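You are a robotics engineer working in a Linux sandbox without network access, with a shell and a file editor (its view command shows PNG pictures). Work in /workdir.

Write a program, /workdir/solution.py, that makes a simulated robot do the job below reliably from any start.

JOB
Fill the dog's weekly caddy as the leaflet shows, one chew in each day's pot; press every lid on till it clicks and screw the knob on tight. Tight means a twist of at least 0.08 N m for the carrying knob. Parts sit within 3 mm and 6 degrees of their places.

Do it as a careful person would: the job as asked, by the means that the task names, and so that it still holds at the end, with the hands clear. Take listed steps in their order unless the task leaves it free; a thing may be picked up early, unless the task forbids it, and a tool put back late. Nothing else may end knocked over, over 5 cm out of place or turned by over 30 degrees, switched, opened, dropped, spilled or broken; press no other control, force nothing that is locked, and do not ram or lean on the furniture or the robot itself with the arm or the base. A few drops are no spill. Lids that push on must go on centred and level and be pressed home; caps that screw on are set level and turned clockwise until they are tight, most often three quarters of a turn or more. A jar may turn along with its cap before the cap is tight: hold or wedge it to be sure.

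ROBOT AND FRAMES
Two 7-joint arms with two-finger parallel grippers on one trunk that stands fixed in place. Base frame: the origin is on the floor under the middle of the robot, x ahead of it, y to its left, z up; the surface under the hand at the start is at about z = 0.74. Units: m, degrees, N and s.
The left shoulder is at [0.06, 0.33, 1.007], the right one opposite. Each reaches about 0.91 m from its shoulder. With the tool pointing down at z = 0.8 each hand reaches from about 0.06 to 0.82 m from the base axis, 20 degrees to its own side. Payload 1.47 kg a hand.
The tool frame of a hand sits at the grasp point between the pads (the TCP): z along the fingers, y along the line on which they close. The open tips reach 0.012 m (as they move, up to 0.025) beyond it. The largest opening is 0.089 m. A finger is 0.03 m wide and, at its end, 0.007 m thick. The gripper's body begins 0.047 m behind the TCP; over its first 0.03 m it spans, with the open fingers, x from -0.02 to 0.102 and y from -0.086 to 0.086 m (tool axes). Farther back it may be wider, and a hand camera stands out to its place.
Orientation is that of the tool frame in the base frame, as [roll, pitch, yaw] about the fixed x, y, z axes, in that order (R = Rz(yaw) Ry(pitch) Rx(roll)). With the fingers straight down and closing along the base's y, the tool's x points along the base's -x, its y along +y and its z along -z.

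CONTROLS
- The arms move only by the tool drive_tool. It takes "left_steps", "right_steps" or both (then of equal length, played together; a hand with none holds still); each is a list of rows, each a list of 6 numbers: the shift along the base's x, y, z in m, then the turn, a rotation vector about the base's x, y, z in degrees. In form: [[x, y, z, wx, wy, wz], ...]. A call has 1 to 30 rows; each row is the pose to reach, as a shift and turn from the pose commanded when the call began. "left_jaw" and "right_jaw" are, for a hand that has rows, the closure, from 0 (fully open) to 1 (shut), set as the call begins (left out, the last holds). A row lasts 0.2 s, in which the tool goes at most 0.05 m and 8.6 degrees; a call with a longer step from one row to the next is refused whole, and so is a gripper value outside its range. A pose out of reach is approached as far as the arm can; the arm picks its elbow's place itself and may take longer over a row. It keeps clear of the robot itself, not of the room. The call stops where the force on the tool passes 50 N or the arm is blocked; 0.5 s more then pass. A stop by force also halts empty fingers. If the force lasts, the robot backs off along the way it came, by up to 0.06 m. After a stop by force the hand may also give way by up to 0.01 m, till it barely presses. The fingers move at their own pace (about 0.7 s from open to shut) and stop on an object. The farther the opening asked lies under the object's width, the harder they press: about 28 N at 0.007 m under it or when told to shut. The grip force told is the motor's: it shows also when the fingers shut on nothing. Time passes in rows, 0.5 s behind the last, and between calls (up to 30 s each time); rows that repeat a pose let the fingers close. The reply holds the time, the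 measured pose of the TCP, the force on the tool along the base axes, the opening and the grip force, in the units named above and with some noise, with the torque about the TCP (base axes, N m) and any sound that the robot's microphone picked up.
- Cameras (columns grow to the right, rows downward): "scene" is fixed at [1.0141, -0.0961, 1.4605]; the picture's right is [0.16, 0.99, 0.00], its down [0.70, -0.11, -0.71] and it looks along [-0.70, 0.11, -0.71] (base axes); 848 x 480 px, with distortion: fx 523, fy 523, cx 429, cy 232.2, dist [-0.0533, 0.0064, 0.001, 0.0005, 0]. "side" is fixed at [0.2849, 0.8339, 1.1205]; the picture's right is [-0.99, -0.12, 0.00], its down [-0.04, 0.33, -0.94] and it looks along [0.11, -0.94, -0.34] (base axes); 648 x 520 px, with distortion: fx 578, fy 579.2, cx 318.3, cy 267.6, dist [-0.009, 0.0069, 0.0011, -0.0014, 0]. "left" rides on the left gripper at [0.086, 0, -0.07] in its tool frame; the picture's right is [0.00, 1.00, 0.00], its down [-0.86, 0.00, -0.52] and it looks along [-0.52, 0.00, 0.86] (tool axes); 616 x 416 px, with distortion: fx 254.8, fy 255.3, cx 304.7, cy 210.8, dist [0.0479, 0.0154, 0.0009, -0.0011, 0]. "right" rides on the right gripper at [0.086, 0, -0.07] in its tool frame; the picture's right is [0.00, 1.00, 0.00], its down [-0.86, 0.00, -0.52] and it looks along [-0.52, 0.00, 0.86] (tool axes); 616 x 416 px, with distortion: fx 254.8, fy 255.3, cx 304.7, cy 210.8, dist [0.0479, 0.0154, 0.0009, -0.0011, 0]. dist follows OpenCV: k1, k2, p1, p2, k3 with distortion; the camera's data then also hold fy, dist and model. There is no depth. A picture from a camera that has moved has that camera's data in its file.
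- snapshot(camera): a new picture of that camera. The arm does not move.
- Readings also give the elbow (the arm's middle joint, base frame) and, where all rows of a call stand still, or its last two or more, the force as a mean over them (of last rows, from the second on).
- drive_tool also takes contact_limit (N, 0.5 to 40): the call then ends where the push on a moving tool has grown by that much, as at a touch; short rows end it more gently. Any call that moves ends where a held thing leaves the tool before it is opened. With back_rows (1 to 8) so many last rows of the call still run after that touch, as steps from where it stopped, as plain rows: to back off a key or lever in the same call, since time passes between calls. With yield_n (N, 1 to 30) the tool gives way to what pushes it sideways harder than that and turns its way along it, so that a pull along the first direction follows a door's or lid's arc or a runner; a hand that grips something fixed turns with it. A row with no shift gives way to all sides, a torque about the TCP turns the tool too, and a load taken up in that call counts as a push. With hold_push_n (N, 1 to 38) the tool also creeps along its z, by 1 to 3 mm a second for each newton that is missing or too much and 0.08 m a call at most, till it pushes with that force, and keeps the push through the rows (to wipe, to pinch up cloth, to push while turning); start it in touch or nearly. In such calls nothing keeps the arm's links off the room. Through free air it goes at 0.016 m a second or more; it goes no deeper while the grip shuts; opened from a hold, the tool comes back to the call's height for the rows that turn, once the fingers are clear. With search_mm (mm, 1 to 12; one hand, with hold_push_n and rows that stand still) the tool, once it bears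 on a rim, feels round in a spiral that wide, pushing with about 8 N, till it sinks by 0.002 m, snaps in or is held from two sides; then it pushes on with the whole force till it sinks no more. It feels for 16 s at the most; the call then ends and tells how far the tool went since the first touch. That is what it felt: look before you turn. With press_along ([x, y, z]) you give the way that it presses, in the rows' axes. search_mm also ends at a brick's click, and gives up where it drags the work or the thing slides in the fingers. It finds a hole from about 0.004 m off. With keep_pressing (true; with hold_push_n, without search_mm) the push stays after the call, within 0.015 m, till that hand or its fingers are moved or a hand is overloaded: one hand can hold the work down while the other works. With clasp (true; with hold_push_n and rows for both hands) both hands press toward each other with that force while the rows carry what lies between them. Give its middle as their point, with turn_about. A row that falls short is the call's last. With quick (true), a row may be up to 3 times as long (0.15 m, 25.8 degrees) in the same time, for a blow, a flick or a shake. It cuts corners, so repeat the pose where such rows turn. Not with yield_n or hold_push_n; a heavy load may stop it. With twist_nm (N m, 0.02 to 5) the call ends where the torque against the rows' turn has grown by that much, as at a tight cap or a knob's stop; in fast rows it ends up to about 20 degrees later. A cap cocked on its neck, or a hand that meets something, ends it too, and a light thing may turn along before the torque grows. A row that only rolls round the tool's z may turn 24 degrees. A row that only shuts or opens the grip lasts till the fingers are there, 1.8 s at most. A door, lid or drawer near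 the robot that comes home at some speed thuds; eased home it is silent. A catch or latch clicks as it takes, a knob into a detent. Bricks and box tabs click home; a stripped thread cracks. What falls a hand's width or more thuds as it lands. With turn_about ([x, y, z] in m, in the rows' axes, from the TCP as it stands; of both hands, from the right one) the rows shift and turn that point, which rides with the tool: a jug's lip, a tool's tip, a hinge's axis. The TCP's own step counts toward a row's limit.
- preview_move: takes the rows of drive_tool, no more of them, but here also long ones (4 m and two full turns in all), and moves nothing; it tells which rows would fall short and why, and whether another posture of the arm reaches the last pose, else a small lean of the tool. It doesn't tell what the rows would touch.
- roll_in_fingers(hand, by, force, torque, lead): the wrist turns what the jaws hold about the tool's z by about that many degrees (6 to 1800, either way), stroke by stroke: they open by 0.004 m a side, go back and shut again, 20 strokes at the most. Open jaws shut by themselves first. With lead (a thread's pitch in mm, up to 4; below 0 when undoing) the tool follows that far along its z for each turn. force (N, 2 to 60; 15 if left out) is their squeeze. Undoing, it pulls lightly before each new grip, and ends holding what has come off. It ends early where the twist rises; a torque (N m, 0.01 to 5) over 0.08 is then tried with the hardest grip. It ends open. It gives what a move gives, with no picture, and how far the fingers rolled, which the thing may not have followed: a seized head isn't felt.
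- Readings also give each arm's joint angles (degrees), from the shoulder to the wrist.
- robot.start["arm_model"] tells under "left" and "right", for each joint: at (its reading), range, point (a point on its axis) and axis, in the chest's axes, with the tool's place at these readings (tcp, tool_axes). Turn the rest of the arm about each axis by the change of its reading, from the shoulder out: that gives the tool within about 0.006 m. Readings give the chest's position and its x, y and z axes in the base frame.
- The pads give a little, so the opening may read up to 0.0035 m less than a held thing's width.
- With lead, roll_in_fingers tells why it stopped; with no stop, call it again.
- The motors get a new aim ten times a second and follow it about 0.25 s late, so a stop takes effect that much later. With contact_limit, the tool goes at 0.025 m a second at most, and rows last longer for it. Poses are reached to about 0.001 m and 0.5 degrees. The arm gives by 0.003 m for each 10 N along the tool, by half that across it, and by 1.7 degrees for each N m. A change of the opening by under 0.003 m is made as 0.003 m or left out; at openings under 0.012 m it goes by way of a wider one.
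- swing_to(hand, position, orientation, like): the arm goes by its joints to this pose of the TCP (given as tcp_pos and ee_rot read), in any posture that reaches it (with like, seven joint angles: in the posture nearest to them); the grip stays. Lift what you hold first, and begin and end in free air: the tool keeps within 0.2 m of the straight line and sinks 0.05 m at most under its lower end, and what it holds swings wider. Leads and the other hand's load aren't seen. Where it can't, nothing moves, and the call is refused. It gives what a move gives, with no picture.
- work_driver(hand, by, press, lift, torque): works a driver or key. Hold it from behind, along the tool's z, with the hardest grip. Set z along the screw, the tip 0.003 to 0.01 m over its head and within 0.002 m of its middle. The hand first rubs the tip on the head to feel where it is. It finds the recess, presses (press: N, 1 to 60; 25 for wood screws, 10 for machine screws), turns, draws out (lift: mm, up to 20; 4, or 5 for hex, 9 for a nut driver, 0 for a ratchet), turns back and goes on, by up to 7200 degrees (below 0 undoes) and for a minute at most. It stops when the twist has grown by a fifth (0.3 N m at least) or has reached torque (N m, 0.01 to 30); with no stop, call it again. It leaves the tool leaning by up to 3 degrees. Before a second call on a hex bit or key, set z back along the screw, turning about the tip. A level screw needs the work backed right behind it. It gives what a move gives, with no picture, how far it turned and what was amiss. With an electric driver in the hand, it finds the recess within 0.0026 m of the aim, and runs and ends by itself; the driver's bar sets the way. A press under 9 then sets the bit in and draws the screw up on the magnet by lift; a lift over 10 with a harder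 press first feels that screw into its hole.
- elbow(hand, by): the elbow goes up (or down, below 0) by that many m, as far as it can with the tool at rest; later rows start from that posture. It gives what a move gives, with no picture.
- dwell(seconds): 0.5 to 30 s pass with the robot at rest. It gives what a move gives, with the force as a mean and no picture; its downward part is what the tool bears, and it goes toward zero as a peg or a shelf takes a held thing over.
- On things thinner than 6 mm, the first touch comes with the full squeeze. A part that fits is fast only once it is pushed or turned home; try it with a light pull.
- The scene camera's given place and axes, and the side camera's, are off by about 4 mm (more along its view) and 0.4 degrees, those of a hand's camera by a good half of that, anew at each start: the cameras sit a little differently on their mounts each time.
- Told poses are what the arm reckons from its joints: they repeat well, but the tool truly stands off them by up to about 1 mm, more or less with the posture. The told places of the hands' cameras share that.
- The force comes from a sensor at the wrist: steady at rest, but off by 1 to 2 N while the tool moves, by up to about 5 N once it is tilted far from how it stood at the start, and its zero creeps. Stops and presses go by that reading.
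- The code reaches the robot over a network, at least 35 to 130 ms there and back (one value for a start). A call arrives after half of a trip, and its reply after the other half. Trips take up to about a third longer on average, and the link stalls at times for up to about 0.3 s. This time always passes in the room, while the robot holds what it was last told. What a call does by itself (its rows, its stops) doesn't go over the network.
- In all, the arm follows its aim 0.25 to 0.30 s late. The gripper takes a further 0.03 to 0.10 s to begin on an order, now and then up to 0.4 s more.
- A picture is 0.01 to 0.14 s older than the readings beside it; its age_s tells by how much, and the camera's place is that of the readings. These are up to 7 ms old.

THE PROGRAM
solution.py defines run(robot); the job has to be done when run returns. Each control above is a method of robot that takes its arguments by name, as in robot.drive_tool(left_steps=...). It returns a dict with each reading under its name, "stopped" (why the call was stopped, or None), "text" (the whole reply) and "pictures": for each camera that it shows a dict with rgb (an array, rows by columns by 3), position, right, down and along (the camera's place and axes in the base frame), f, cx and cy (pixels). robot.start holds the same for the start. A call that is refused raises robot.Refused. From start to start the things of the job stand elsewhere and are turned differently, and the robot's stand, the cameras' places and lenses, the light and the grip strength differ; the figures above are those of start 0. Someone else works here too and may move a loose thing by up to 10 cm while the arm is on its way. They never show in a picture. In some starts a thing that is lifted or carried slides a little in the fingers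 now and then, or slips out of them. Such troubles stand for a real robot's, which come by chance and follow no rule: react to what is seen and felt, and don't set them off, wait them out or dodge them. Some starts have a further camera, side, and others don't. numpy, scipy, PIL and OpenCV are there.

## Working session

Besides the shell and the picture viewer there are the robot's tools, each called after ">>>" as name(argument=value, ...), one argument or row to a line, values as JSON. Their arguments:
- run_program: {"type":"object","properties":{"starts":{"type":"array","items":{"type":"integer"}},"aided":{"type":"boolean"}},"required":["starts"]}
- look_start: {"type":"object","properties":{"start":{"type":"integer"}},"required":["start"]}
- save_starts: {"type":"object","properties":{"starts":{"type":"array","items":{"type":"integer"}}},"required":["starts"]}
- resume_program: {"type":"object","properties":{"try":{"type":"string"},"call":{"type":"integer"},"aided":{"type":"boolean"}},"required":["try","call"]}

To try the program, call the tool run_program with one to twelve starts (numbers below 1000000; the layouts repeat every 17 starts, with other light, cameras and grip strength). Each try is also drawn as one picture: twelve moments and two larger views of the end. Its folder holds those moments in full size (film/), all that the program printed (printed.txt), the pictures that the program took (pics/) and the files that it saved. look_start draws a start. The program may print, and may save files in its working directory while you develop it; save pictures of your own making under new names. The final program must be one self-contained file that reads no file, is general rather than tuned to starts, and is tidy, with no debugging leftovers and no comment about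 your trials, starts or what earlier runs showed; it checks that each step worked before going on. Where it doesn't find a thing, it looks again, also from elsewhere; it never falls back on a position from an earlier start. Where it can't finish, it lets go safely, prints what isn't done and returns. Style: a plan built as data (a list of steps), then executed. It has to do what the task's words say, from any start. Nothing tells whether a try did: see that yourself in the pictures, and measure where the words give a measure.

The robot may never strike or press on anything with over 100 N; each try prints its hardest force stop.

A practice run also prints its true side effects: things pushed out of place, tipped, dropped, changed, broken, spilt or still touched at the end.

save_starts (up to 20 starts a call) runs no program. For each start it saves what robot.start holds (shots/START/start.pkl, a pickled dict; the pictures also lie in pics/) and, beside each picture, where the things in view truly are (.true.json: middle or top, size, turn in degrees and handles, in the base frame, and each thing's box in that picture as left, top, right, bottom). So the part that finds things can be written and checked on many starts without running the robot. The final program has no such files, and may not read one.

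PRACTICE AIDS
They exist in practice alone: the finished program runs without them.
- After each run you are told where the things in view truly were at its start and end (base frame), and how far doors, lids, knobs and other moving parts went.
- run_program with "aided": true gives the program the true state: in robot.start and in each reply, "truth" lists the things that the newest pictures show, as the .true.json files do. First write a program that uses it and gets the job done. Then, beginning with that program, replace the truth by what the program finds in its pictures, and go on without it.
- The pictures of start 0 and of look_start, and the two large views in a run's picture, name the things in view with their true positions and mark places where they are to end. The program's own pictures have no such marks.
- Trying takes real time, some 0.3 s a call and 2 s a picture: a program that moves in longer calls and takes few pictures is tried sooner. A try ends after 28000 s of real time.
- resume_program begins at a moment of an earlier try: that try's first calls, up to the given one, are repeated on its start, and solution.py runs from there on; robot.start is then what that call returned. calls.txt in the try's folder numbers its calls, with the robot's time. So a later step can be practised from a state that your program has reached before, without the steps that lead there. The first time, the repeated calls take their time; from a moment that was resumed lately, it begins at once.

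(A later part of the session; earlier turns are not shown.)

```bash
cd /workdir; cat > ls.py <<'E'
import json,glob,pickle
for s in range(17):
    d={}
    th=json.load(open(f'shots/{s}/pics/000_scene.true.json'))['things']
    st=pickle.load(open(f'shots/{s}/start.pkl','rb'))
    print('--',s,list(st['pictures']), st['left_tcp_pos'],st['right_tcp_pos'],st['chest position'])
    for t in th: print('  ',t['name'],t['centre'],t['size'],t['yaw'],t['tilt'],t['foot_top_z'], {k:v for k,v in t.items() if k not in ('name','centre','size','yaw','tilt','foot_top_z','box')})
E
python3 ls.py; python3 -c "
import pickle
st=pickle.load(open('shots/0/start.pkl','rb'))
for k,v in st.items():
    if k!='pictures': print(k,v)
print({k:v for k,v in st['pictures']['left'].items() if k!='rgb'})"
```

```text
-- 0 ['scene', 'right', 'left', 'side'] [0.4767, 0.2131, 1.0033] [0.439, -0.147, 1.0351] [0.0001, 0.0001, 1.0069]
   joint chew [0.369, -0.041, 0.76] [0.017, 0.017, 0.017] -76.0 0 [0.752, 0.769] {}
   probiotic chew [0.355, 0.233, 0.76] [0.017, 0.017, 0.017] 16.0 0 [0.752, 0.769] {}
   salmon chew [0.459, 0.323, 0.76] [0.017, 0.017, 0.017] 117.0 0 [0.752, 0.769] {}
   joint chew [0.369, 0.194, 0.76] [0.017, 0.017, 0.017] -116.0 0 [0.752, 0.769] {}
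   probiotic chew [0.552, 0.197, 0.76] [0.017, 0.017, 0.017] 98.0 0 [0.752, 0.769] {}
   joint chew [0.342, 0.332, 0.76] [0.017, 0.017, 0.017] 69.0 0 [0.752, 0.769] {}
   salmon chew [0.28, -0.008, 0.749] [0.017, 0.017, 0.017] 96.0 0 [0.74, 0.757] {}
   window lid [0.297, -0.267, 0.758] [0.044, 0.044, 0.012] -113.0 0 [0.752, 0.764] {}
   window lid [0.48, -0.285, 0.758] [0.044, 0.044, 0.012] 24.0 0 [0.752, 0.764] {}
   window lid [0.289, 0.048, 0.755] [0.044, 0.044, 0.012] -92.0 28 [0.739, 0.772] {}
   window lid [0.366, -0.267, 0.758] [0.044, 0.044, 0.012] -177.0 0 [0.752, 0.764] {}
   window lid [0.563, -0.188, 0.758] [0.044, 0.044, 0.012] 177.0 0 [0.752, 0.764] {}
   window lid [0.446, -0.139, 0.758] [0.044, 0.044, 0.012] 102.0 0 [0.752, 0.764] {}
   window lid [0.288, -0.099, 0.755] [0.044, 0.044, 0.012] -133.0 27 [0.736, 0.775] {}
   carrying knob [0.522, 0.253, 0.767] [0.034, 0.034, 0.03] 82.0 0 [0.752, 0.782] {}
   weekly chew caddy [0.495, 0.03, 0.783] [0.184, 0.184, 0.063] -90.0 0 [0.752, 0.815] {}
-- 1 ['scene', 'right', 'left', 'side'] [0.386, 0.0639, 1.0763] [0.4134, -0.3373, 1.0386] [-0.0001, -0.0, 1.007]
   joint chew [0.424, 0.219, 0.76] [0.017, 0.017, 0.017] -15.0 0 [0.752, 0.769] {}
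   probiotic chew [0.336, 0.278, 0.748] [0.017, 0.017, 0.017] 10.0 90 [0.74, 0.757] {}
   salmon chew [0.287, 0.232, 0.76] [0.017, 0.017, 0.017] -88.0 0 [0.752, 0.769] {}
   joint chew [0.297, -0.191, 0.76] [0.017, 0.017, 0.017] 83.0 0 [0.752, 0.769] {}
   probiotic chew [0.254, 0.121, 0.76] [0.017, 0.017, 0.017] 87.0 0 [0.752, 0.769] {}
   joint chew [0.332, 0.133, 0.76] [0.017, 0.017, 0.017] -22.0 0 [0.752, 0.769] {}
   salmon chew [0.326, 0.086, 0.76] [0.017, 0.017, 0.017] -174.0 0 [0.752, 0.769] {}
   window lid [0.236, 0.063, 0.755] [0.044, 0.044, 0.012] 37.0 24 [0.736, 0.773] {}
   window lid [0.43, -0.31, 0.758] [0.044, 0.044, 0.012] 90.0 0 [0.752, 0.764] {}
   window lid [0.295, -0.268, 0.758] [0.044, 0.044, 0.012] 125.0 0 [0.752, 0.764] {}
   window lid [0.416, -0.393, 0.757] [0.044, 0.044, 0.012] -19.0 33 [0.736, 0.778] {}
   window lid [0.492, -0.375, 0.758] [0.044, 0.044, 0.012] 2.0 0 [0.752, 0.764] {}
   window lid [0.302, -0.366, 0.758] [0.044, 0.044, 0.012] 8.0 0 [0.752, 0.764] {}
   window lid [0.301, -0.113, 0.758] [0.044, 0.044, 0.012] 108.0 0 [0.752, 0.764] {}
   carrying knob [0.459, 0.163, 0.767] [0.034, 0.034, 0.03] 123.0 0 [0.752, 0.782] {}
   weekly chew caddy [0.445, -0.07, 0.783] [0.184, 0.184, 0.063] -90.0 0 [0.752, 0.815] {}
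-- 2 ['scene', 'right', 'left', 'side'] [0.3635, 0.146, 1.0836] [0.4259, -0.1818, 1.0071] [0.0001, -0.0001, 1.0068]
   joint chew [0.363, 0.135, 0.76] [0.017, 0.017, 0.017] 66.0 0 [0.752, 0.769] {}
   probiotic chew [0.306, 0.049, 0.76] [0.017, 0.017, 0.017] -70.0 0 [0.752, 0.769] {}
   salmon chew [0.308, -0.006, 0.76] [0.017, 0.017, 0.017] 28.0 0 [0.752, 0.769] {}
   joint chew [0.324, 0.166, 0.76] [0.017, 0.017, 0.017] 158.0 0 [0.752, 0.769] {}
   probiotic chew [0.395, 0.238, 0.76] [0.017, 0.017, 0.017] 143.0 0 [0.752, 0.769] {}
   joint chew [0.486, 0.252, 0.76] [0.017, 0.017, 0.017] 21.0 0 [0.752, 0.769] {}
   salmon chew [0.442, 0.112, 0.76] [0.017, 0.017, 0.017] -35.0 0 [0.752, 0.769] {}
   window lid [0.462, -0.336, 0.758] [0.044, 0.044, 0.012] -144.0 0 [0.752, 0.764] {}
   window lid [0.397, -0.262, 0.758] [0.044, 0.044, 0.012] -115.0 0 [0.752, 0.764] {}
   window lid [0.607, -0.244, 0.758] [0.044, 0.044, 0.012] -76.0 0 [0.752, 0.764] {}
   window lid [0.534, -0.328, 0.758] [0.044, 0.044, 0.012] 19.0 0 [0.752, 0.764] {}
   window lid [0.288, -0.218, 0.755] [0.044, 0.044, 0.012] 86.0 27 [0.739, 0.771] {}
   window lid [0.333, -0.097, 0.758] [0.044, 0.044, 0.012] -83.0 0 [0.752, 0.764] {}
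   window lid [0.553, 0.192, 0.758] [0.044, 0.044, 0.012] 111.0 0 [0.752, 0.764] {}
   carrying knob [0.36, 0.401, 0.756] [0.034, 0.034, 0.03] 170.0 73 [0.733, 0.779] {}
   weekly chew caddy [0.495, -0.02, 0.783] [0.184, 0.184, 0.063] -90.0 0 [0.752, 0.815] {}
-- 3 ['scene', 'right', 'left', 'side'] [0.4629, 0.0148, 1.0422] [0.4103, -0.3918, 1.0883] [-0.0001, -0.0, 1.0071]
   joint chew [0.35, -0.069, 0.76] [0.017, 0.017, 0.017] -167.0 0 [0.752, 0.769] {}
   probiotic chew [0.396, 0.181, 0.76] [0.017, 0.017, 0.017] -179.0 0 [0.752, 0.769] {}
   salmon chew [0.313, 0.066, 0.76] [0.017, 0.017, 0.017] -23.0 0 [0.752, 0.769] {}
   joint chew [0.299, -0.066, 0.76] [0.017, 0.017, 0.017] 154.0 0 [0.752, 0.769] {}
   probiotic chew [0.281, -0.224, 0.748] [0.017, 0.017, 0.017] -68.0 90 [0.74, 0.757] {}
   joint chew [0.495, 0.141, 0.76] [0.017, 0.017, 0.017] -109.0 0 [0.752, 0.769] {}
   salmon chew [0.325, 0.116, 0.76] [0.017, 0.017, 0.017] 168.0 0 [0.752, 0.769] {}
   window lid [0.525, -0.262, 0.758] [0.044, 0.044, 0.012] 75.0 0 [0.752, 0.764] {}
   window lid [0.584, -0.38, 0.758] [0.044, 0.044, 0.012] 40.0 0 [0.752, 0.764] {}
   window lid [0.299, -0.126, 0.758] [0.044, 0.044, 0.012] 3.0 0 [0.752, 0.764] {}
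   window lid [0.347, -0.243, 0.758] [0.044, 0.044, 0.012] -47.0 0 [0.752, 0.764] {}
   window lid [0.355, -0.446, 0.756] [0.044, 0.044, 0.012] -15.0 28 [0.737, 0.774] {}
   window lid [0.426, -0.452, 0.754] [0.044, 0.044, 0.012] -158.0 21 [0.737, 0.77] {}
   window lid [0.549, 0.024, 0.758] [0.044, 0.044, 0.012] 41.0 0 [0.752, 0.764] {}
   carrying knob [0.373, -0.331, 0.767] [0.034, 0.034, 0.03] 27.0 0 [0.752, 0.782] {}
   weekly chew caddy [0.495, -0.12, 0.783] [0.184, 0.184, 0.063] -90.0 0 [0.752, 0.815] {}
-- 4 ['scene', 'right', 'left', 'side'] [0.5653, 0.2406, 0.9956] [0.4326, -0.1649, 1.0678] [0.0001, 0.0, 1.007]
   joint chew [0.424, 0.334, 0.76] [0.017, 0.017, 0.017] -168.0 0 [0.752, 0.769] {}
   probiotic chew [0.648, 0.16, 0.76] [0.017, 0.017, 0.017] -102.0 0 [0.752, 0.769] {}
   salmon chew [0.421, 0.101, 0.76] [0.017, 0.017, 0.017] 130.0 0 [0.752, 0.769] {}
   joint chew [0.459, -0.078, 0.76] [0.017, 0.017, 0.017] 21.0 0 [0.752, 0.769] {}
   probiotic chew [0.45, 0.002, 0.76] [0.017, 0.017, 0.017] 66.0 0 [0.752, 0.769] {}
   joint chew [0.551, 0.377, 0.748] [0.017, 0.017, 0.017] -87.0 90 [0.74, 0.757] {}
   salmon chew [0.424, 0.228, 0.76] [0.017, 0.017, 0.017] 164.0 0 [0.752, 0.769] {}
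   window lid [0.525, -0.211, 0.758] [0.044, 0.044, 0.012] -38.0 0 [0.752, 0.764] {}
   window lid [0.425, -0.179, 0.758] [0.044, 0.044, 0.012] 134.0 0 [0.752, 0.764] {}
   window lid [0.675, -0.18, 0.758] [0.044, 0.044, 0.012] -85.0 0 [0.752, 0.764] {}
   window lid [0.392, -0.272, 0.755] [0.044, 0.044, 0.012] 31.0 27 [0.737, 0.773] {}
   window lid [0.387, -0.023, 0.755] [0.044, 0.044, 0.012] -162.0 26 [0.737, 0.772] {}
   window lid [0.596, -0.122, 0.758] [0.044, 0.044, 0.012] -94.0 0 [0.752, 0.764] {}
   window lid [0.616, -0.285, 0.758] [0.044, 0.044, 0.012] -76.0 0 [0.752, 0.764] {}
   carrying knob [0.381, 0.051, 0.755] [0.034, 0.034, 0.03] 58.0 0 [0.74, 0.77] {}
   weekly chew caddy [0.595, 0.03, 0.783] [0.184, 0.184, 0.063] -90.0 0 [0.752, 0.815] {}
-- 5 ['scene', 'right', 'left', 'side'] [0.4624, 0.0187, 1.0765] [0.4609, -0.445, 1.0308] [-0.0001, -0.0001, 1.007]
   joint chew [0.517, 0.082, 0.76] [0.017, 0.017, 0.017] 44.0 0 [0.752, 0.769] {}
   probiotic chew [0.449, 0.063, 0.76] [0.017, 0.017, 0.017] -36.0 0 [0.752, 0.769] {}
   salmon chew [0.575, 0.015, 0.76] [0.017, 0.017, 0.017] 60.0 0 [0.752, 0.769] {}
   joint chew [0.296, -0.22, 0.76] [0.017, 0.017, 0.017] -48.0 0 [0.752, 0.769] {}
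   probiotic chew [0.325, 0.155, 0.76] [0.017, 0.017, 0.017] -117.0 0 [0.752, 0.769] {}
   joint chew [0.393, 0.198, 0.76] [0.017, 0.017, 0.017] -119.0 0 [0.752, 0.769] {}
   salmon chew [0.337, 0.084, 0.76] [0.017, 0.017, 0.017] 12.0 0 [0.752, 0.769] {}
   window lid [0.291, -0.056, 0.757] [0.044, 0.044, 0.012] -26.0 32 [0.736, 0.777] {}
   window lid [0.505, -0.444, 0.757] [0.044, 0.044, 0.012] -26.0 32 [0.735, 0.778] {}
   window lid [0.587, -0.35, 0.758] [0.044, 0.044, 0.012] -159.0 0 [0.752, 0.764] {}
   window lid [0.433, -0.317, 0.758] [0.044, 0.044, 0.012] 37.0 0 [0.752, 0.764] {}
   window lid [0.38, -0.421, 0.758] [0.044, 0.044, 0.012] -46.0 0 [0.752, 0.764] {}
   window lid [0.29, -0.325, 0.756] [0.044, 0.044, 0.012] 109.0 29 [0.737, 0.775] {}
   window lid [0.505, -0.277, 0.758] [0.044, 0.044, 0.012] 0.0 0 [0.752, 0.764] {}
   carrying knob [0.327, -0.133, 0.767] [0.034, 0.034, 0.03] -175.0 0 [0.752, 0.782] {}
   weekly chew caddy [0.495, -0.12, 0.783] [0.184, 0.184, 0.063] -90.0 0 [0.752, 0.815] {}
-- 6 ['scene', 'right', 'left', 'side'] [0.4269, 0.1774, 1.0587] [0.4839, -0.2595, 1.0213] [-0.0, -0.0002, 1.0071]
   joint chew [0.413, -0.135, 0.748] [0.017, 0.017, 0.017] -82.0 180 [0.74, 0.757] {}
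   probiotic chew [0.593, 0.326, 0.748] [0.017, 0.017, 0.017] 86.0 90 [0.74, 0.757] {}
   salmon chew [0.457, -0.023, 0.76] [0.017, 0.017, 0.017] -4.0 0 [0.752, 0.769] {}
   joint chew [0.635, 0.241, 0.76] [0.017, 0.017, 0.017] -71.0 0 [0.752, 0.769] {}
   probiotic chew [0.61, 0.201, 0.76] [0.017, 0.017, 0.017] -155.0 0 [0.752, 0.769] {}
   joint chew [0.561, 0.26, 0.76] [0.017, 0.017, 0.017] 75.0 0 [0.752, 0.769] {}
   salmon chew [0.49, 0.009, 0.76] [0.017, 0.017, 0.017] 155.0 0 [0.752, 0.769] {}
   window lid [0.452, -0.242, 0.758] [0.044, 0.044, 0.012] -29.0 0 [0.752, 0.764] {}
   window lid [0.745, -0.193, 0.758] [0.044, 0.044, 0.012] 53.0 0 [0.752, 0.764] {}
   window lid [0.633, -0.184, 0.758] [0.044, 0.044, 0.012] 36.0 0 [0.752, 0.764] {}
   window lid [0.569, -0.265, 0.758] [0.044, 0.044, 0.012] 143.0 0 [0.752, 0.764] {}
   window lid [0.478, -0.329, 0.758] [0.044, 0.044, 0.012] 23.0 0 [0.752, 0.764] {}
   window lid [0.706, -0.292, 0.758] [0.044, 0.044, 0.012] 117.0 0 [0.752, 0.764] {}
   window lid [0.491, -0.162, 0.758] [0.044, 0.044, 0.012] 179.0 0 [0.752, 0.764] {}
   carrying knob [0.507, 0.082, 0.767] [0.034, 0.034, 0.03] -84.0 0 [0.752, 0.782] {}
   chew caddy parts board [0.605, -0.02, 0.75] [0.64, 0.32, 0.021] -90.0 0 [0.74, 0.761] {}
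-- 7 ['scene', 'right', 'left', 'side'] [0.4355, 0.1564, 0.9943] [0.3666, -0.138, 1.1006] [-0.0001, 0.0001, 1.0068]
   joint chew [0.431, 0.093, 0.76] [0.017, 0.017, 0.017] 5.0 0 [0.752, 0.769] {}
   probiotic chew [0.605, 0.133, 0.76] [0.017, 0.017, 0.017] 55.0 0 [0.752, 0.769] {}
   salmon chew [0.396, -0.067, 0.76] [0.017, 0.017, 0.017] -98.0 0 [0.752, 0.769] {}
   joint chew [0.6, 0.086, 0.76] [0.017, 0.017, 0.017] -171.0 0 [0.752, 0.769] {}
   probiotic chew [0.579, 0.185, 0.76] [0.017, 0.017, 0.017] -162.0 0 [0.752, 0.769] {}
   joint chew [0.447, -0.165, 0.76] [0.017, 0.017, 0.017] 96.0 0 [0.752, 0.769] {}
   salmon chew [0.517, 0.163, 0.76] [0.017, 0.017, 0.017] 93.0 0 [0.752, 0.769] {}
   window lid [0.691, -0.272, 0.758] [0.044, 0.044, 0.012] -97.0 0 [0.752, 0.764] {}
   window lid [0.677, -0.367, 0.758] [0.044, 0.044, 0.012] -11.0 0 [0.752, 0.764] {}
   window lid [0.653, 0.02, 0.758] [0.044, 0.044, 0.012] -121.0 0 [0.752, 0.764] {}
   window lid [0.383, -0.206, 0.754] [0.044, 0.044, 0.012] -90.0 22 [0.74, 0.768] {}
   window lid [0.606, -0.273, 0.758] [0.044, 0.044, 0.012] 120.0 0 [0.752, 0.764] {}
   window lid [0.467, -0.426, 0.758] [0.044, 0.044, 0.012] 94.0 0 [0.752, 0.764] {}
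   window lid [0.414, -0.353, 0.758] [0.044, 0.044, 0.012] 6.0 0 [0.752, 0.764] {}
   carrying knob [0.437, 0.03, 0.767] [0.034, 0.034, 0.03] 146.0 0 [0.752, 0.782] {}
   chew caddy parts board [0.555, -0.12, 0.75] [0.64, 0.32, 0.021] -90.0 0 [0.74, 0.761] {}
-- 8 ['scene', 'right', 'left', 'side'] [0.4548, 0.0852, 1.018] [0.4158, -0.3948, 1.0205] [0.0001, 0.0, 1.007]
   joint chew [0.429, -0.034, 0.76] [0.017, 0.017, 0.017] -171.0 0 [0.752, 0.769] {}
   probiotic chew [0.319, 0.158, 0.748] [0.017, 0.017, 0.017] 66.0 90 [0.74, 0.757] {}
   salmon chew [0.568, 0.084, 0.76] [0.017, 0.017, 0.017] -55.0 0 [0.752, 0.769] {}
   joint chew [0.359, -0.054, 0.76] [0.017, 0.017, 0.017] -21.0 0 [0.752, 0.769] {}
   probiotic chew [0.439, 0.016, 0.76] [0.017, 0.017, 0.017] -113.0 0 [0.752, 0.769] {}
   joint chew [0.319, -0.257, 0.748] [0.017, 0.017, 0.017] 87.0 90 [0.74, 0.757] {}
   salmon chew [0.382, 0.029, 0.76] [0.017, 0.017, 0.017] -92.0 0 [0.752, 0.769] {}
   window lid [0.395, -0.316, 0.758] [0.044, 0.044, 0.012] -23.0 0 [0.752, 0.764] {}
   window lid [0.485, -0.275, 0.758] [0.044, 0.044, 0.012] -90.0 0 [0.752, 0.764] {}
   window lid [0.653, -0.266, 0.758] [0.044, 0.044, 0.012] -24.0 0 [0.752, 0.764] {}
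   window lid [0.569, -0.426, 0.758] [0.044, 0.044, 0.012] -8.0 0 [0.752, 0.764] {}
   window lid [0.571, -0.272, 0.758] [0.044, 0.044, 0.012] 97.0 0 [0.752, 0.764] {}
   window lid [0.652, -0.37, 0.758] [0.044, 0.044, 0.012] 56.0 0 [0.752, 0.764] {}
   window lid [0.623, 0.021, 0.758] [0.044, 0.044, 0.012] 176.0 0 [0.752, 0.764] {}
   carrying knob [0.392, -0.102, 0.767] [0.034, 0.034, 0.03] -127.0 0 [0.752, 0.782] {}
   weekly chew caddy [0.545, -0.12, 0.783] [0.184, 0.184, 0.063] -90.0 0 [0.752, 0.815] {}
-- 9 ['scene', 'right', 'left', 'side'] [0.4392, 0.1461, 1.0555] [0.4319, -0.1661, 1.0093] [0.0, 0.0, 1.0073]
   joint chew [0.455, 0.179, 0.76] [0.017, 0.017, 0.017] 94.0 0 [0.752, 0.769] {}
   probiotic chew [0.35, -0.073, 0.76] [0.017, 0.017, 0.017] 101.0 0 [0.752, 0.769] {}
   salmon chew [0.494, 0.289, 0.76] [0.017, 0.017, 0.017] -168.0 0 [0.752, 0.769] {}
   joint chew [0.492, 0.183, 0.76] [0.017, 0.017, 0.017] 62.0 0 [0.752, 0.769] {}
   probiotic chew [0.577, 0.239, 0.76] [0.017, 0.017, 0.017] 144.0 0 [0.752, 0.769] {}
   joint chew [0.389, 0.293, 0.76] [0.017, 0.017, 0.017] -39.0 0 [0.752, 0.769] {}
   salmon chew [0.535, 0.177, 0.76] [0.017, 0.017, 0.017] -119.0 0 [0.752, 0.769] {}
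   window lid [0.585, 0.119, 0.758] [0.044, 0.044, 0.012] 122.0 0 [0.752, 0.764] {}
   window lid [0.391, -0.203, 0.758] [0.044, 0.044, 0.012] -87.0 0 [0.752, 0.764] {}
   window lid [0.638, -0.217, 0.758] [0.044, 0.044, 0.012] -78.0 0 [0.752, 0.764] {}
   window lid [0.337, -0.32, 0.755] [0.044, 0.044, 0.012] 68.0 25 [0.737, 0.773] {}
   window lid [0.547, -0.234, 0.758] [0.044, 0.044, 0.012] 161.0 0 [0.752, 0.764] {}
   window lid [0.637, -0.321, 0.758] [0.044, 0.044, 0.012] 43.0 0 [0.752, 0.764] {}
   window lid [0.482, -0.307, 0.758] [0.044, 0.044, 0.012] -166.0 0 [0.752, 0.764] {}
   carrying knob [0.597, 0.186, 0.767] [0.034, 0.034, 0.03] 161.0 0 [0.752, 0.782] {}
   weekly chew caddy [0.545, -0.02, 0.783] [0.184, 0.184, 0.063] -90.0 0 [0.752, 0.815] {}
-- 10 ['scene', 'right', 'left', 'side'] [0.4231, 0.1869, 1.0079] [0.4354, -0.1583, 1.0145] [-0.0, 0.0001, 1.0067]
   joint chew [0.4, -0.032, 0.76] [0.017, 0.017, 0.017] 76.0 0 [0.752, 0.769] {}
   probiotic chew [0.432, 0.388, 0.76] [0.017, 0.017, 0.017] 23.0 0 [0.752, 0.769] {}
   salmon chew [0.6, 0.296, 0.76] [0.017, 0.017, 0.017] -7.0 0 [0.752, 0.769] {}
   joint chew [0.41, 0.199, 0.76] [0.017, 0.017, 0.017] 2.0 0 [0.752, 0.769] {}
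   probiotic chew [0.532, 0.255, 0.76] [0.017, 0.017, 0.017] -104.0 0 [0.752, 0.769] {}
   joint chew [0.506, 0.415, 0.749] [0.017, 0.017, 0.017] -15.0 0 [0.74, 0.757] {}
   salmon chew [0.531, 0.3, 0.76] [0.017, 0.017, 0.017] 99.0 0 [0.752, 0.769] {}
   window lid [0.465, 0.239, 0.758] [0.044, 0.044, 0.012] -24.0 0 [0.752, 0.764] {}
   window lid [0.514, -0.114, 0.758] [0.044, 0.044, 0.012] 84.0 0 [0.752, 0.764] {}
   window lid [0.534, -0.186, 0.758] [0.044, 0.044, 0.012] 53.0 0 [0.752, 0.764] {}
   window lid [0.422, -0.209, 0.758] [0.044, 0.044, 0.012] -104.0 0 [0.752, 0.764] {}
   window lid [0.696, -0.109, 0.758] [0.044, 0.044, 0.012] -124.0 0 [0.752, 0.764] {}
   window lid [0.679, -0.226, 0.758] [0.044, 0.044, 0.012] 155.0 0 [0.752, 0.764] {}
   window lid [0.398, 0.05, 0.758] [0.044, 0.044, 0.012] 112.0 0 [0.752, 0.764] {}
   carrying knob [0.599, -0.086, 0.767] [0.034, 0.034, 0.03] 9.0 0 [0.752, 0.782] {}
   chew caddy parts board [0.555, 0.08, 0.75] [0.64, 0.32, 0.021] -90.0 0 [0.74, 0.761] {}
-- 11 ['scene', 'right', 'left', 'side'] [0.4176, 0.2001, 1.041] [0.4412, -0.1404, 1.0557] [-0.0002, 0.0, 1.0071]
   joint chew [0.281, 0.292, 0.749] [0.017, 0.017, 0.017] 40.0 0 [0.74, 0.757] {}
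   probiotic chew [0.298, 0.113, 0.76] [0.017, 0.017, 0.017] -109.0 0 [0.752, 0.769] {}
   salmon chew [0.454, 0.258, 0.76] [0.017, 0.017, 0.017] -101.0 0 [0.752, 0.769] {}
   joint chew [0.519, 0.177, 0.76] [0.017, 0.017, 0.017] 50.0 0 [0.752, 0.769] {}
   probiotic chew [0.382, 0.136, 0.76] [0.017, 0.017, 0.017] 76.0 0 [0.752, 0.769] {}
   joint chew [0.571, 0.152, 0.76] [0.017, 0.017, 0.017] -28.0 0 [0.752, 0.769] {}
   salmon chew [0.55, 0.11, 0.76] [0.017, 0.017, 0.017] -162.0 0 [0.752, 0.769] {}
   window lid [0.34, 0.055, 0.758] [0.044, 0.044, 0.012] 16.0 0 [0.752, 0.764] {}
   window lid [0.286, -0.207, 0.755] [0.044, 0.044, 0.012] -25.0 25 [0.737, 0.772] {}
   window lid [0.419, -0.157, 0.758] [0.044, 0.044, 0.012] 171.0 0 [0.752, 0.764] {}
   window lid [0.591, -0.233, 0.758] [0.044, 0.044, 0.012] 57.0 0 [0.752, 0.764] {}
   window lid [0.431, -0.331, 0.758] [0.044, 0.044, 0.012] -102.0 0 [0.752, 0.764] {}
   window lid [0.51, -0.316, 0.758] [0.044, 0.044, 0.012] 28.0 0 [0.752, 0.764] {}
   window lid [0.469, 0.112, 0.758] [0.044, 0.044, 0.012] -15.0 0 [0.752, 0.764] {}
   carrying knob [0.587, -0.167, 0.767] [0.034, 0.034, 0.03] 72.0 0 [0.752, 0.782] {}
   weekly chew caddy [0.495, -0.02, 0.783] [0.184, 0.184, 0.063] -90.0 0 [0.752, 0.815] {}
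-- 12 ['scene', 'right', 'left', 'side'] [0.3808, 0.0921, 1.0669] [0.3488, -0.178, 1.1027] [-0.0, -0.0, 1.007]
   joint chew [0.642, 0.148, 0.76] [0.017, 0.017, 0.017] 64.0 0 [0.752, 0.769] {}
   probiotic chew [0.428, 0.285, 0.76] [0.017, 0.017, 0.017] 54.0 0 [0.752, 0.769] {}
   salmon chew [0.578, 0.189, 0.76] [0.017, 0.017, 0.017] 68.0 0 [0.752, 0.769] {}
   joint chew [0.431, -0.112, 0.76] [0.017, 0.017, 0.017] 20.0 0 [0.752, 0.769] {}
   probiotic chew [0.522, 0.331, 0.76] [0.017, 0.017, 0.017] -74.0 0 [0.752, 0.769] {}
   joint chew [0.414, 0.164, 0.76] [0.017, 0.017, 0.017] 81.0 0 [0.752, 0.769] {}
   salmon chew [0.428, 0.124, 0.76] [0.017, 0.017, 0.017] -109.0 0 [0.752, 0.769] {}
   window lid [0.445, 0.07, 0.758] [0.044, 0.044, 0.012] 134.0 0 [0.752, 0.764] {}
   window lid [0.494, -0.139, 0.758] [0.044, 0.044, 0.012] 149.0 0 [0.752, 0.764] {}
   window lid [0.524, -0.3, 0.754] [0.044, 0.044, 0.012] -1.0 24 [0.739, 0.769] {}
   window lid [0.431, -0.286, 0.758] [0.044, 0.044, 0.012] -89.0 0 [0.752, 0.764] {}
   window lid [0.698, -0.181, 0.758] [0.044, 0.044, 0.012] -15.0 0 [0.752, 0.764] {}
   window lid [0.617, -0.256, 0.758] [0.044, 0.044, 0.012] -91.0 0 [0.752, 0.764] {}
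   window lid [0.571, -0.118, 0.758] [0.044, 0.044, 0.012] 82.0 0 [0.752, 0.764] {}
   carrying knob [0.381, -0.015, 0.755] [0.034, 0.034, 0.03] 114.0 0 [0.74, 0.77] {}
   chew caddy parts board [0.555, 0.03, 0.75] [0.64, 0.32, 0.021] -90.0 0 [0.74, 0.761] {}
-- 13 ['scene', 'right', 'left', 'side'] [0.4299, 0.1709, 1.0567] [0.4001, -0.2331, 1.1023] [-0.0, -0.0, 1.0069]
   joint chew [0.542, 0.226, 0.748] [0.017, 0.017, 0.017] 17.0 90 [0.74, 0.757] {}
   probiotic chew [0.428, -0.118, 0.76] [0.017, 0.017, 0.017] 55.0 0 [0.752, 0.769] {}
   salmon chew [0.643, 0.053, 0.76] [0.017, 0.017, 0.017] 170.0 0 [0.752, 0.769] {}
   joint chew [0.682, -0.003, 0.76] [0.017, 0.017, 0.017] 35.0 0 [0.752, 0.769] {}
   probiotic chew [0.47, -0.171, 0.76] [0.017, 0.017, 0.017] 53.0 0 [0.752, 0.769] {}
   joint chew [0.42, 0.089, 0.76] [0.017, 0.017, 0.017] 120.0 0 [0.752, 0.769] {}
   salmon chew [0.598, 0.13, 0.76] [0.017, 0.017, 0.017] -132.0 0 [0.752, 0.769] {}
   window lid [0.399, -0.212, 0.758] [0.044, 0.044, 0.012] 34.0 0 [0.752, 0.764] {}
   window lid [0.413, -0.355, 0.758] [0.044, 0.044, 0.012] -79.0 0 [0.752, 0.764] {}
   window lid [0.452, -0.278, 0.758] [0.044, 0.044, 0.012] -88.0 0 [0.752, 0.764] {}
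   window lid [0.494, -0.423, 0.758] [0.044, 0.044, 0.012] -32.0 0 [0.752, 0.764] {}
   window lid [0.71, -0.305, 0.758] [0.044, 0.044, 0.012] -63.0 0 [0.752, 0.764] {}
   window lid [0.636, -0.263, 0.758] [0.044, 0.044, 0.012] -165.0 0 [0.752, 0.764] {}
   window lid [0.382, -0.29, 0.753] [0.044, 0.044, 0.012] -91.0 22 [0.74, 0.767] {}
   carrying knob [0.43, 0.169, 0.767] [0.034, 0.034, 0.03] -94.0 0 [0.752, 0.782] {}
   chew caddy parts board [0.555, -0.12, 0.75] [0.64, 0.32, 0.021] -90.0 0 [0.74, 0.761] {}
-- 14 ['scene', 'right', 'left', 'side'] [0.4151, 0.2042, 1.0718] [0.4168, -0.2012, 1.0252] [-0.0001, -0.0001, 1.0072]
   joint chew [0.373, 0.051, 0.748] [0.017, 0.017, 0.017] -52.0 90 [0.74, 0.757] {}
   probiotic chew [0.575, 0.257, 0.76] [0.017, 0.017, 0.017] -52.0 0 [0.752, 0.769] {}
   salmon chew [0.602, 0.31, 0.76] [0.017, 0.017, 0.017] -99.0 0 [0.752, 0.769] {}
   joint chew [0.66, 0.235, 0.76] [0.017, 0.017, 0.017] 74.0 0 [0.752, 0.769] {}
   probiotic chew [0.514, 0.367, 0.748] [0.017, 0.017, 0.017] -29.0 90 [0.74, 0.757] {}
   joint chew [0.409, 0.215, 0.76] [0.017, 0.017, 0.017] -150.0 0 [0.752, 0.769] {}
   salmon chew [0.441, 0.025, 0.76] [0.017, 0.017, 0.017] -111.0 0 [0.752, 0.769] {}
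   window lid [0.412, -0.224, 0.758] [0.044, 0.044, 0.012] 170.0 0 [0.752, 0.764] {}
   window lid [0.529, -0.158, 0.758] [0.044, 0.044, 0.012] 2.0 0 [0.752, 0.764] {}
   window lid [0.678, -0.099, 0.758] [0.044, 0.044, 0.012] 97.0 0 [0.752, 0.764] {}
   window lid [0.486, -0.241, 0.758] [0.044, 0.044, 0.012] 96.0 0 [0.752, 0.764] {}
   window lid [0.682, -0.173, 0.758] [0.044, 0.044, 0.012] -61.0 0 [0.752, 0.764] {}
   window lid [0.592, -0.286, 0.758] [0.044, 0.044, 0.012] -170.0 0 [0.752, 0.764] {}
   window lid [0.597, -0.188, 0.758] [0.044, 0.044, 0.012] -84.0 0 [0.752, 0.764] {}
   carrying knob [0.415, -0.083, 0.767] [0.034, 0.034, 0.03] -127.0 0 [0.752, 0.782] {}
   chew caddy parts board [0.555, 0.03, 0.75] [0.64, 0.32, 0.021] -90.0 0 [0.74, 0.761] {}
-- 15 ['scene', 'right', 'left', 'side'] [0.4537, 0.0908, 1.0162] [0.4215, -0.3281, 1.0543] [-0.0, -0.0, 1.007]
   joint chew [0.402, -0.21, 0.76] [0.017, 0.017, 0.017] 131.0 0 [0.752, 0.769] {}
   probiotic chew [0.552, 0.106, 0.76] [0.017, 0.017, 0.017] -105.0 0 [0.752, 0.769] {}
   salmon chew [0.346, 0.105, 0.76] [0.017, 0.017, 0.017] -2.0 0 [0.752, 0.769] {}
   joint chew [0.533, 0.07, 0.76] [0.017, 0.017, 0.017] -24.0 0 [0.752, 0.769] {}
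   probiotic chew [0.492, 0.152, 0.76] [0.017, 0.017, 0.017] -120.0 0 [0.752, 0.769] {}
   joint chew [0.6, 0.043, 0.76] [0.017, 0.017, 0.017] -66.0 0 [0.752, 0.769] {}
   salmon chew [0.56, 0.145, 0.76] [0.017, 0.017, 0.017] 135.0 0 [0.752, 0.769] {}
   window lid [0.644, -0.261, 0.758] [0.044, 0.044, 0.012] 55.0 0 [0.752, 0.764] {}
   window lid [0.373, -0.132, 0.758] [0.044, 0.044, 0.012] 120.0 0 [0.752, 0.764] {}
   window lid [0.436, -0.287, 0.758] [0.044, 0.044, 0.012] -28.0 0 [0.752, 0.764] {}
   window lid [0.641, -0.404, 0.758] [0.044, 0.044, 0.012] -151.0 0 [0.752, 0.764] {}
   window lid [0.335, -0.346, 0.754] [0.044, 0.044, 0.012] -92.0 24 [0.739, 0.769] {}
   window lid [0.51, -0.451, 0.754] [0.044, 0.044, 0.012] 110.0 23 [0.737, 0.771] {}
   window lid [0.355, -0.435, 0.755] [0.044, 0.044, 0.012] 114.0 25 [0.736, 0.773] {}
   carrying knob [0.416, -0.352, 0.767] [0.034, 0.034, 0.03] 75.0 0 [0.752, 0.782] {}
   weekly chew caddy [0.545, -0.12, 0.783] [0.184, 0.184, 0.063] -90.0 0 [0.752, 0.815] {}
-- 16 ['scene', 'right', 'left', 'side'] [0.4296, 0.1706, 1.0161] [0.3727, -0.1204, 1.0945] [0.0001, 0.0, 1.0069]
   joint chew [0.405, -0.05, 0.76] [0.017, 0.017, 0.017] 102.0 0 [0.752, 0.769] {}
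   probiotic chew [0.577, 0.317, 0.76] [0.017, 0.017, 0.017] 160.0 0 [0.752, 0.769] {}
   salmon chew [0.415, 0.079, 0.76] [0.017, 0.017, 0.017] -82.0 0 [0.752, 0.769] {}
   joint chew [0.421, 0.176, 0.76] [0.017, 0.017, 0.017] 0.0 0 [0.752, 0.769] {}
   probiotic chew [0.424, 0.336, 0.76] [0.017, 0.017, 0.017] -1.0 0 [0.752, 0.769] {}
   joint chew [0.457, 0.32, 0.76] [0.017, 0.017, 0.017] 119.0 0 [0.752, 0.769] {}
   salmon chew [0.44, 0.252, 0.76] [0.017, 0.017, 0.017] -39.0 0 [0.752, 0.769] {}
   window lid [0.473, -0.105, 0.758] [0.044, 0.044, 0.012] 123.0 0 [0.752, 0.764] {}
   window lid [0.478, -0.256, 0.758] [0.044, 0.044, 0.012] -12.0 0 [0.752, 0.764] {}
   window lid [0.552, -0.121, 0.758] [0.044, 0.044, 0.012] -89.0 0 [0.752, 0.764] {}
   window lid [0.391, -0.224, 0.757] [0.044, 0.044, 0.012] 156.0 34 [0.736, 0.777] {}
   window lid [0.691, -0.176, 0.758] [0.044, 0.044, 0.012] 129.0 0 [0.752, 0.764] {}
   window lid [0.576, -0.299, 0.754] [0.044, 0.044, 0.012] 145.0 25 [0.736, 0.773] {}
   window lid [0.542, -0.203, 0.758] [0.044, 0.044, 0.012] -179.0 0 [0.752, 0.764] {}
   carrying knob [0.568, 0.224, 0.767] [0.034, 0.034, 0.03] 94.0 0 [0.752, 0.782] {}
   chew caddy parts board [0.555, 0.03, 0.75] [0.64, 0.32, 0.021] -90.0 0 [0.74, 0.761] {}
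stopped None
text time: 0.0
left_tcp_pos: [0.4767, 0.2131, 1.0033]
left_ee_rot: [-180.0, 0.0, -180.0]
left_force: [0.0, 0.0, 0.0]
left_torque: [0.0, 0.0, 0.0]
left_grip_width: 0.0888
left_grasp_force: 0.1
left_joint angles: [34.2, -8.6, -17.4, 119.9, -2.8, 68.4, -162.0]
left_elbow: [0.0729, 0.34, 1.3041]
right_tcp_pos: [0.439, -0.147, 1.0351]
right_ee_rot: [179.9, 0.0, -179.9]
right_force: [0.0, 0.0, 0.0]
right_torque: [0.0, 0.0, 0.0]
right_grip_width: 0.0888
right_grasp_force: 0.0
right_joint angles: [83.3, -18.9, -50.2, 117.4, -14.9, 75.4, -141.5]
right_elbow: [0.0929, -0.3981, 1.295]
chest position: [0.0001, 0.0001, 1.0069]
chest axes: [[1.0, 0.0004, 0.0], [-0.0004, 1.0, 0.0], [0.0, 0.0, 1.0]]
time 0.0
left_tcp_pos [0.4767, 0.2131, 1.0033]
left_ee_rot [-180.0, 0.0, -180.0]
left_force [0.0, 0.0, 0.0]
left_torque [0.0, 0.0, 0.0]
left_grip_width 0.0888
left_grasp_force 0.1
left_joint angles [34.2, -8.6, -17.4, 119.9, -2.8, 68.4, -162.0]
left_elbow [0.0729, 0.34, 1.3041]
right_tcp_pos [0.439, -0.147, 1.0351]
right_ee_rot [179.9, 0.0, -179.9]
right_force [0.0, 0.0, 0.0]
right_torque [0.0, 0.0, 0.0]
right_grip_width 0.0888
right_grasp_force 0.0
right_joint angles [83.3, -18.9, -50.2, 117.4, -14.9, 75.4, -141.5]
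right_elbow [0.0929, -0.3981, 1.295]
chest position [0.0001, 0.0001, 1.0069]
chest axes [[1.0, 0.0004, 0.0], [-0.0004, 1.0, 0.0], [0.0, 0.0, 1.0]]
arm_model {'left': {'at': [34.19, -8.63, -17.41, 119.85, -2.76, 68.44, -162.03], 'range': [[-175.0, 175.0], [-116.0, 118.0], [-175.0, 175.0], [-3.0, 181.0], [-175.0, 175.0], [-95.0, 178.0], [-175.0, 175.0]], 'point': [[0.06, 0.33, 0.0], [0.06, 0.33, 0.0], [0.0236, 0.3547, 0.2897], [0.0734, 0.3399, 0.2972], [0.4046, 0.2363, 0.2432], [0.4046, 0.2363, 0.2432], [0.4768, 0.2129, 0.1461]], 'axis': [[0.0, 0.0, -1.0], [0.5619, 0.8272, 0.0], [0.1241, -0.0843, -0.9887], [0.2915, 0.9555, -0.0449], [-0.8844, 0.2871, 0.3679], [0.3087, 0.9512, -0.0001], [0.0005, 0.0, 1.0]], 'slides': [False, False, False, False, False, False, False], 'tcp': [0.4767, 0.2129, -0.0037], 'tool_axes': [[-1.0, 0.0001, 0.0006], [0.0002, 1.0, 0.0], [-0.0005, 0.0, -1.0]]}, 'right': {'at': [83.29, -18.95, -50.17, 117.38, -14.86, 75.4, -141.54], 'range': [[-175.0, 175.0], [-116.0, 118.0], [-175.0, 175.0], [-3.0, 181.0], [-175.0, 175.0], [-95.0, 178.0], [-175.0, 175.0]], 'point': [[0.06, -0.33, 0.0], [0.06, -0.33, 0.0], [0.0489, -0.4245, 0.2771], [0.0926, -0.3976, 0.288], [0.3792, -0.195, 0.2748], [0.3792, -0.195, 0.2748], [0.4387, -0.1475, 0.1779]], 'axis': [[0.0, 0.0, 1.0], [-0.9932, 0.1168, 0.0], [-0.0379, -0.3225, 0.9458], [-0.5513, 0.7962, 0.2493], [0.7575, 0.6029, -0.2503], [-0.6226, 0.7826, 0.001], [0.0007, 0.0019, -1.0]], 'slides': [False, False, False, False, False, False, False], 'tcp': [0.4388, -0.1473, 0.0281], 'tool_axes': [[-1.0, -0.0007, -0.0007], [-0.0007, 1.0, 0.0019], [0.0007, 0.0019, -1.0]]}}
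{'position': array([0.3907, 0.2121, 1.0734]), 'right': array([-4.e-04,  1.e+00, -1.e-04]), 'down': array([8.572e-01, 4.000e-04, 5.149e-01]), 'along': array([ 5.149e-01,  2.000e-04, -8.572e-01]), 'f': 254.8, 'cx': 304.7, 'cy': 210.8, 'fy': 255.3, 'dist': array([ 0.0479,  0.0154,  0.0009, -0.0011,  0.    ]), 'model': 'radial', 'age_s': 0.048}
```

```bash
cd /workdir; mkdir -p v; python3 -c "
import cv2,numpy as np
ims=[cv2.imread(f'shots/{s}/pics/000_scene.png') for s in range(17)]
print([i.shape for i in ims])
ims=[cv2.resize(i,(848,480)) for i in ims]
for k in range(3):
    g=ims[k*6:k*6+6]
    while len(g)<6:g.append(g[0]*0)
    cv2.imwrite(f'v/m{k}.png',np.vstack([np.hstack(g[i:i+2]) for i in (0,2,4)]))
"
```

```text
[(480, 848, 3), (480, 848, 3), (480, 848, 3), (480, 848, 3), (480, 848, 3), (480, 848, 3), (480, 848, 3), (480, 848, 3), (480, 848, 3), (480, 848, 3), (480, 848, 3), (480, 848, 3), (480, 848, 3), (480, 848, 3), (480, 848, 3), (480, 848, 3), (480, 848, 3)]
```

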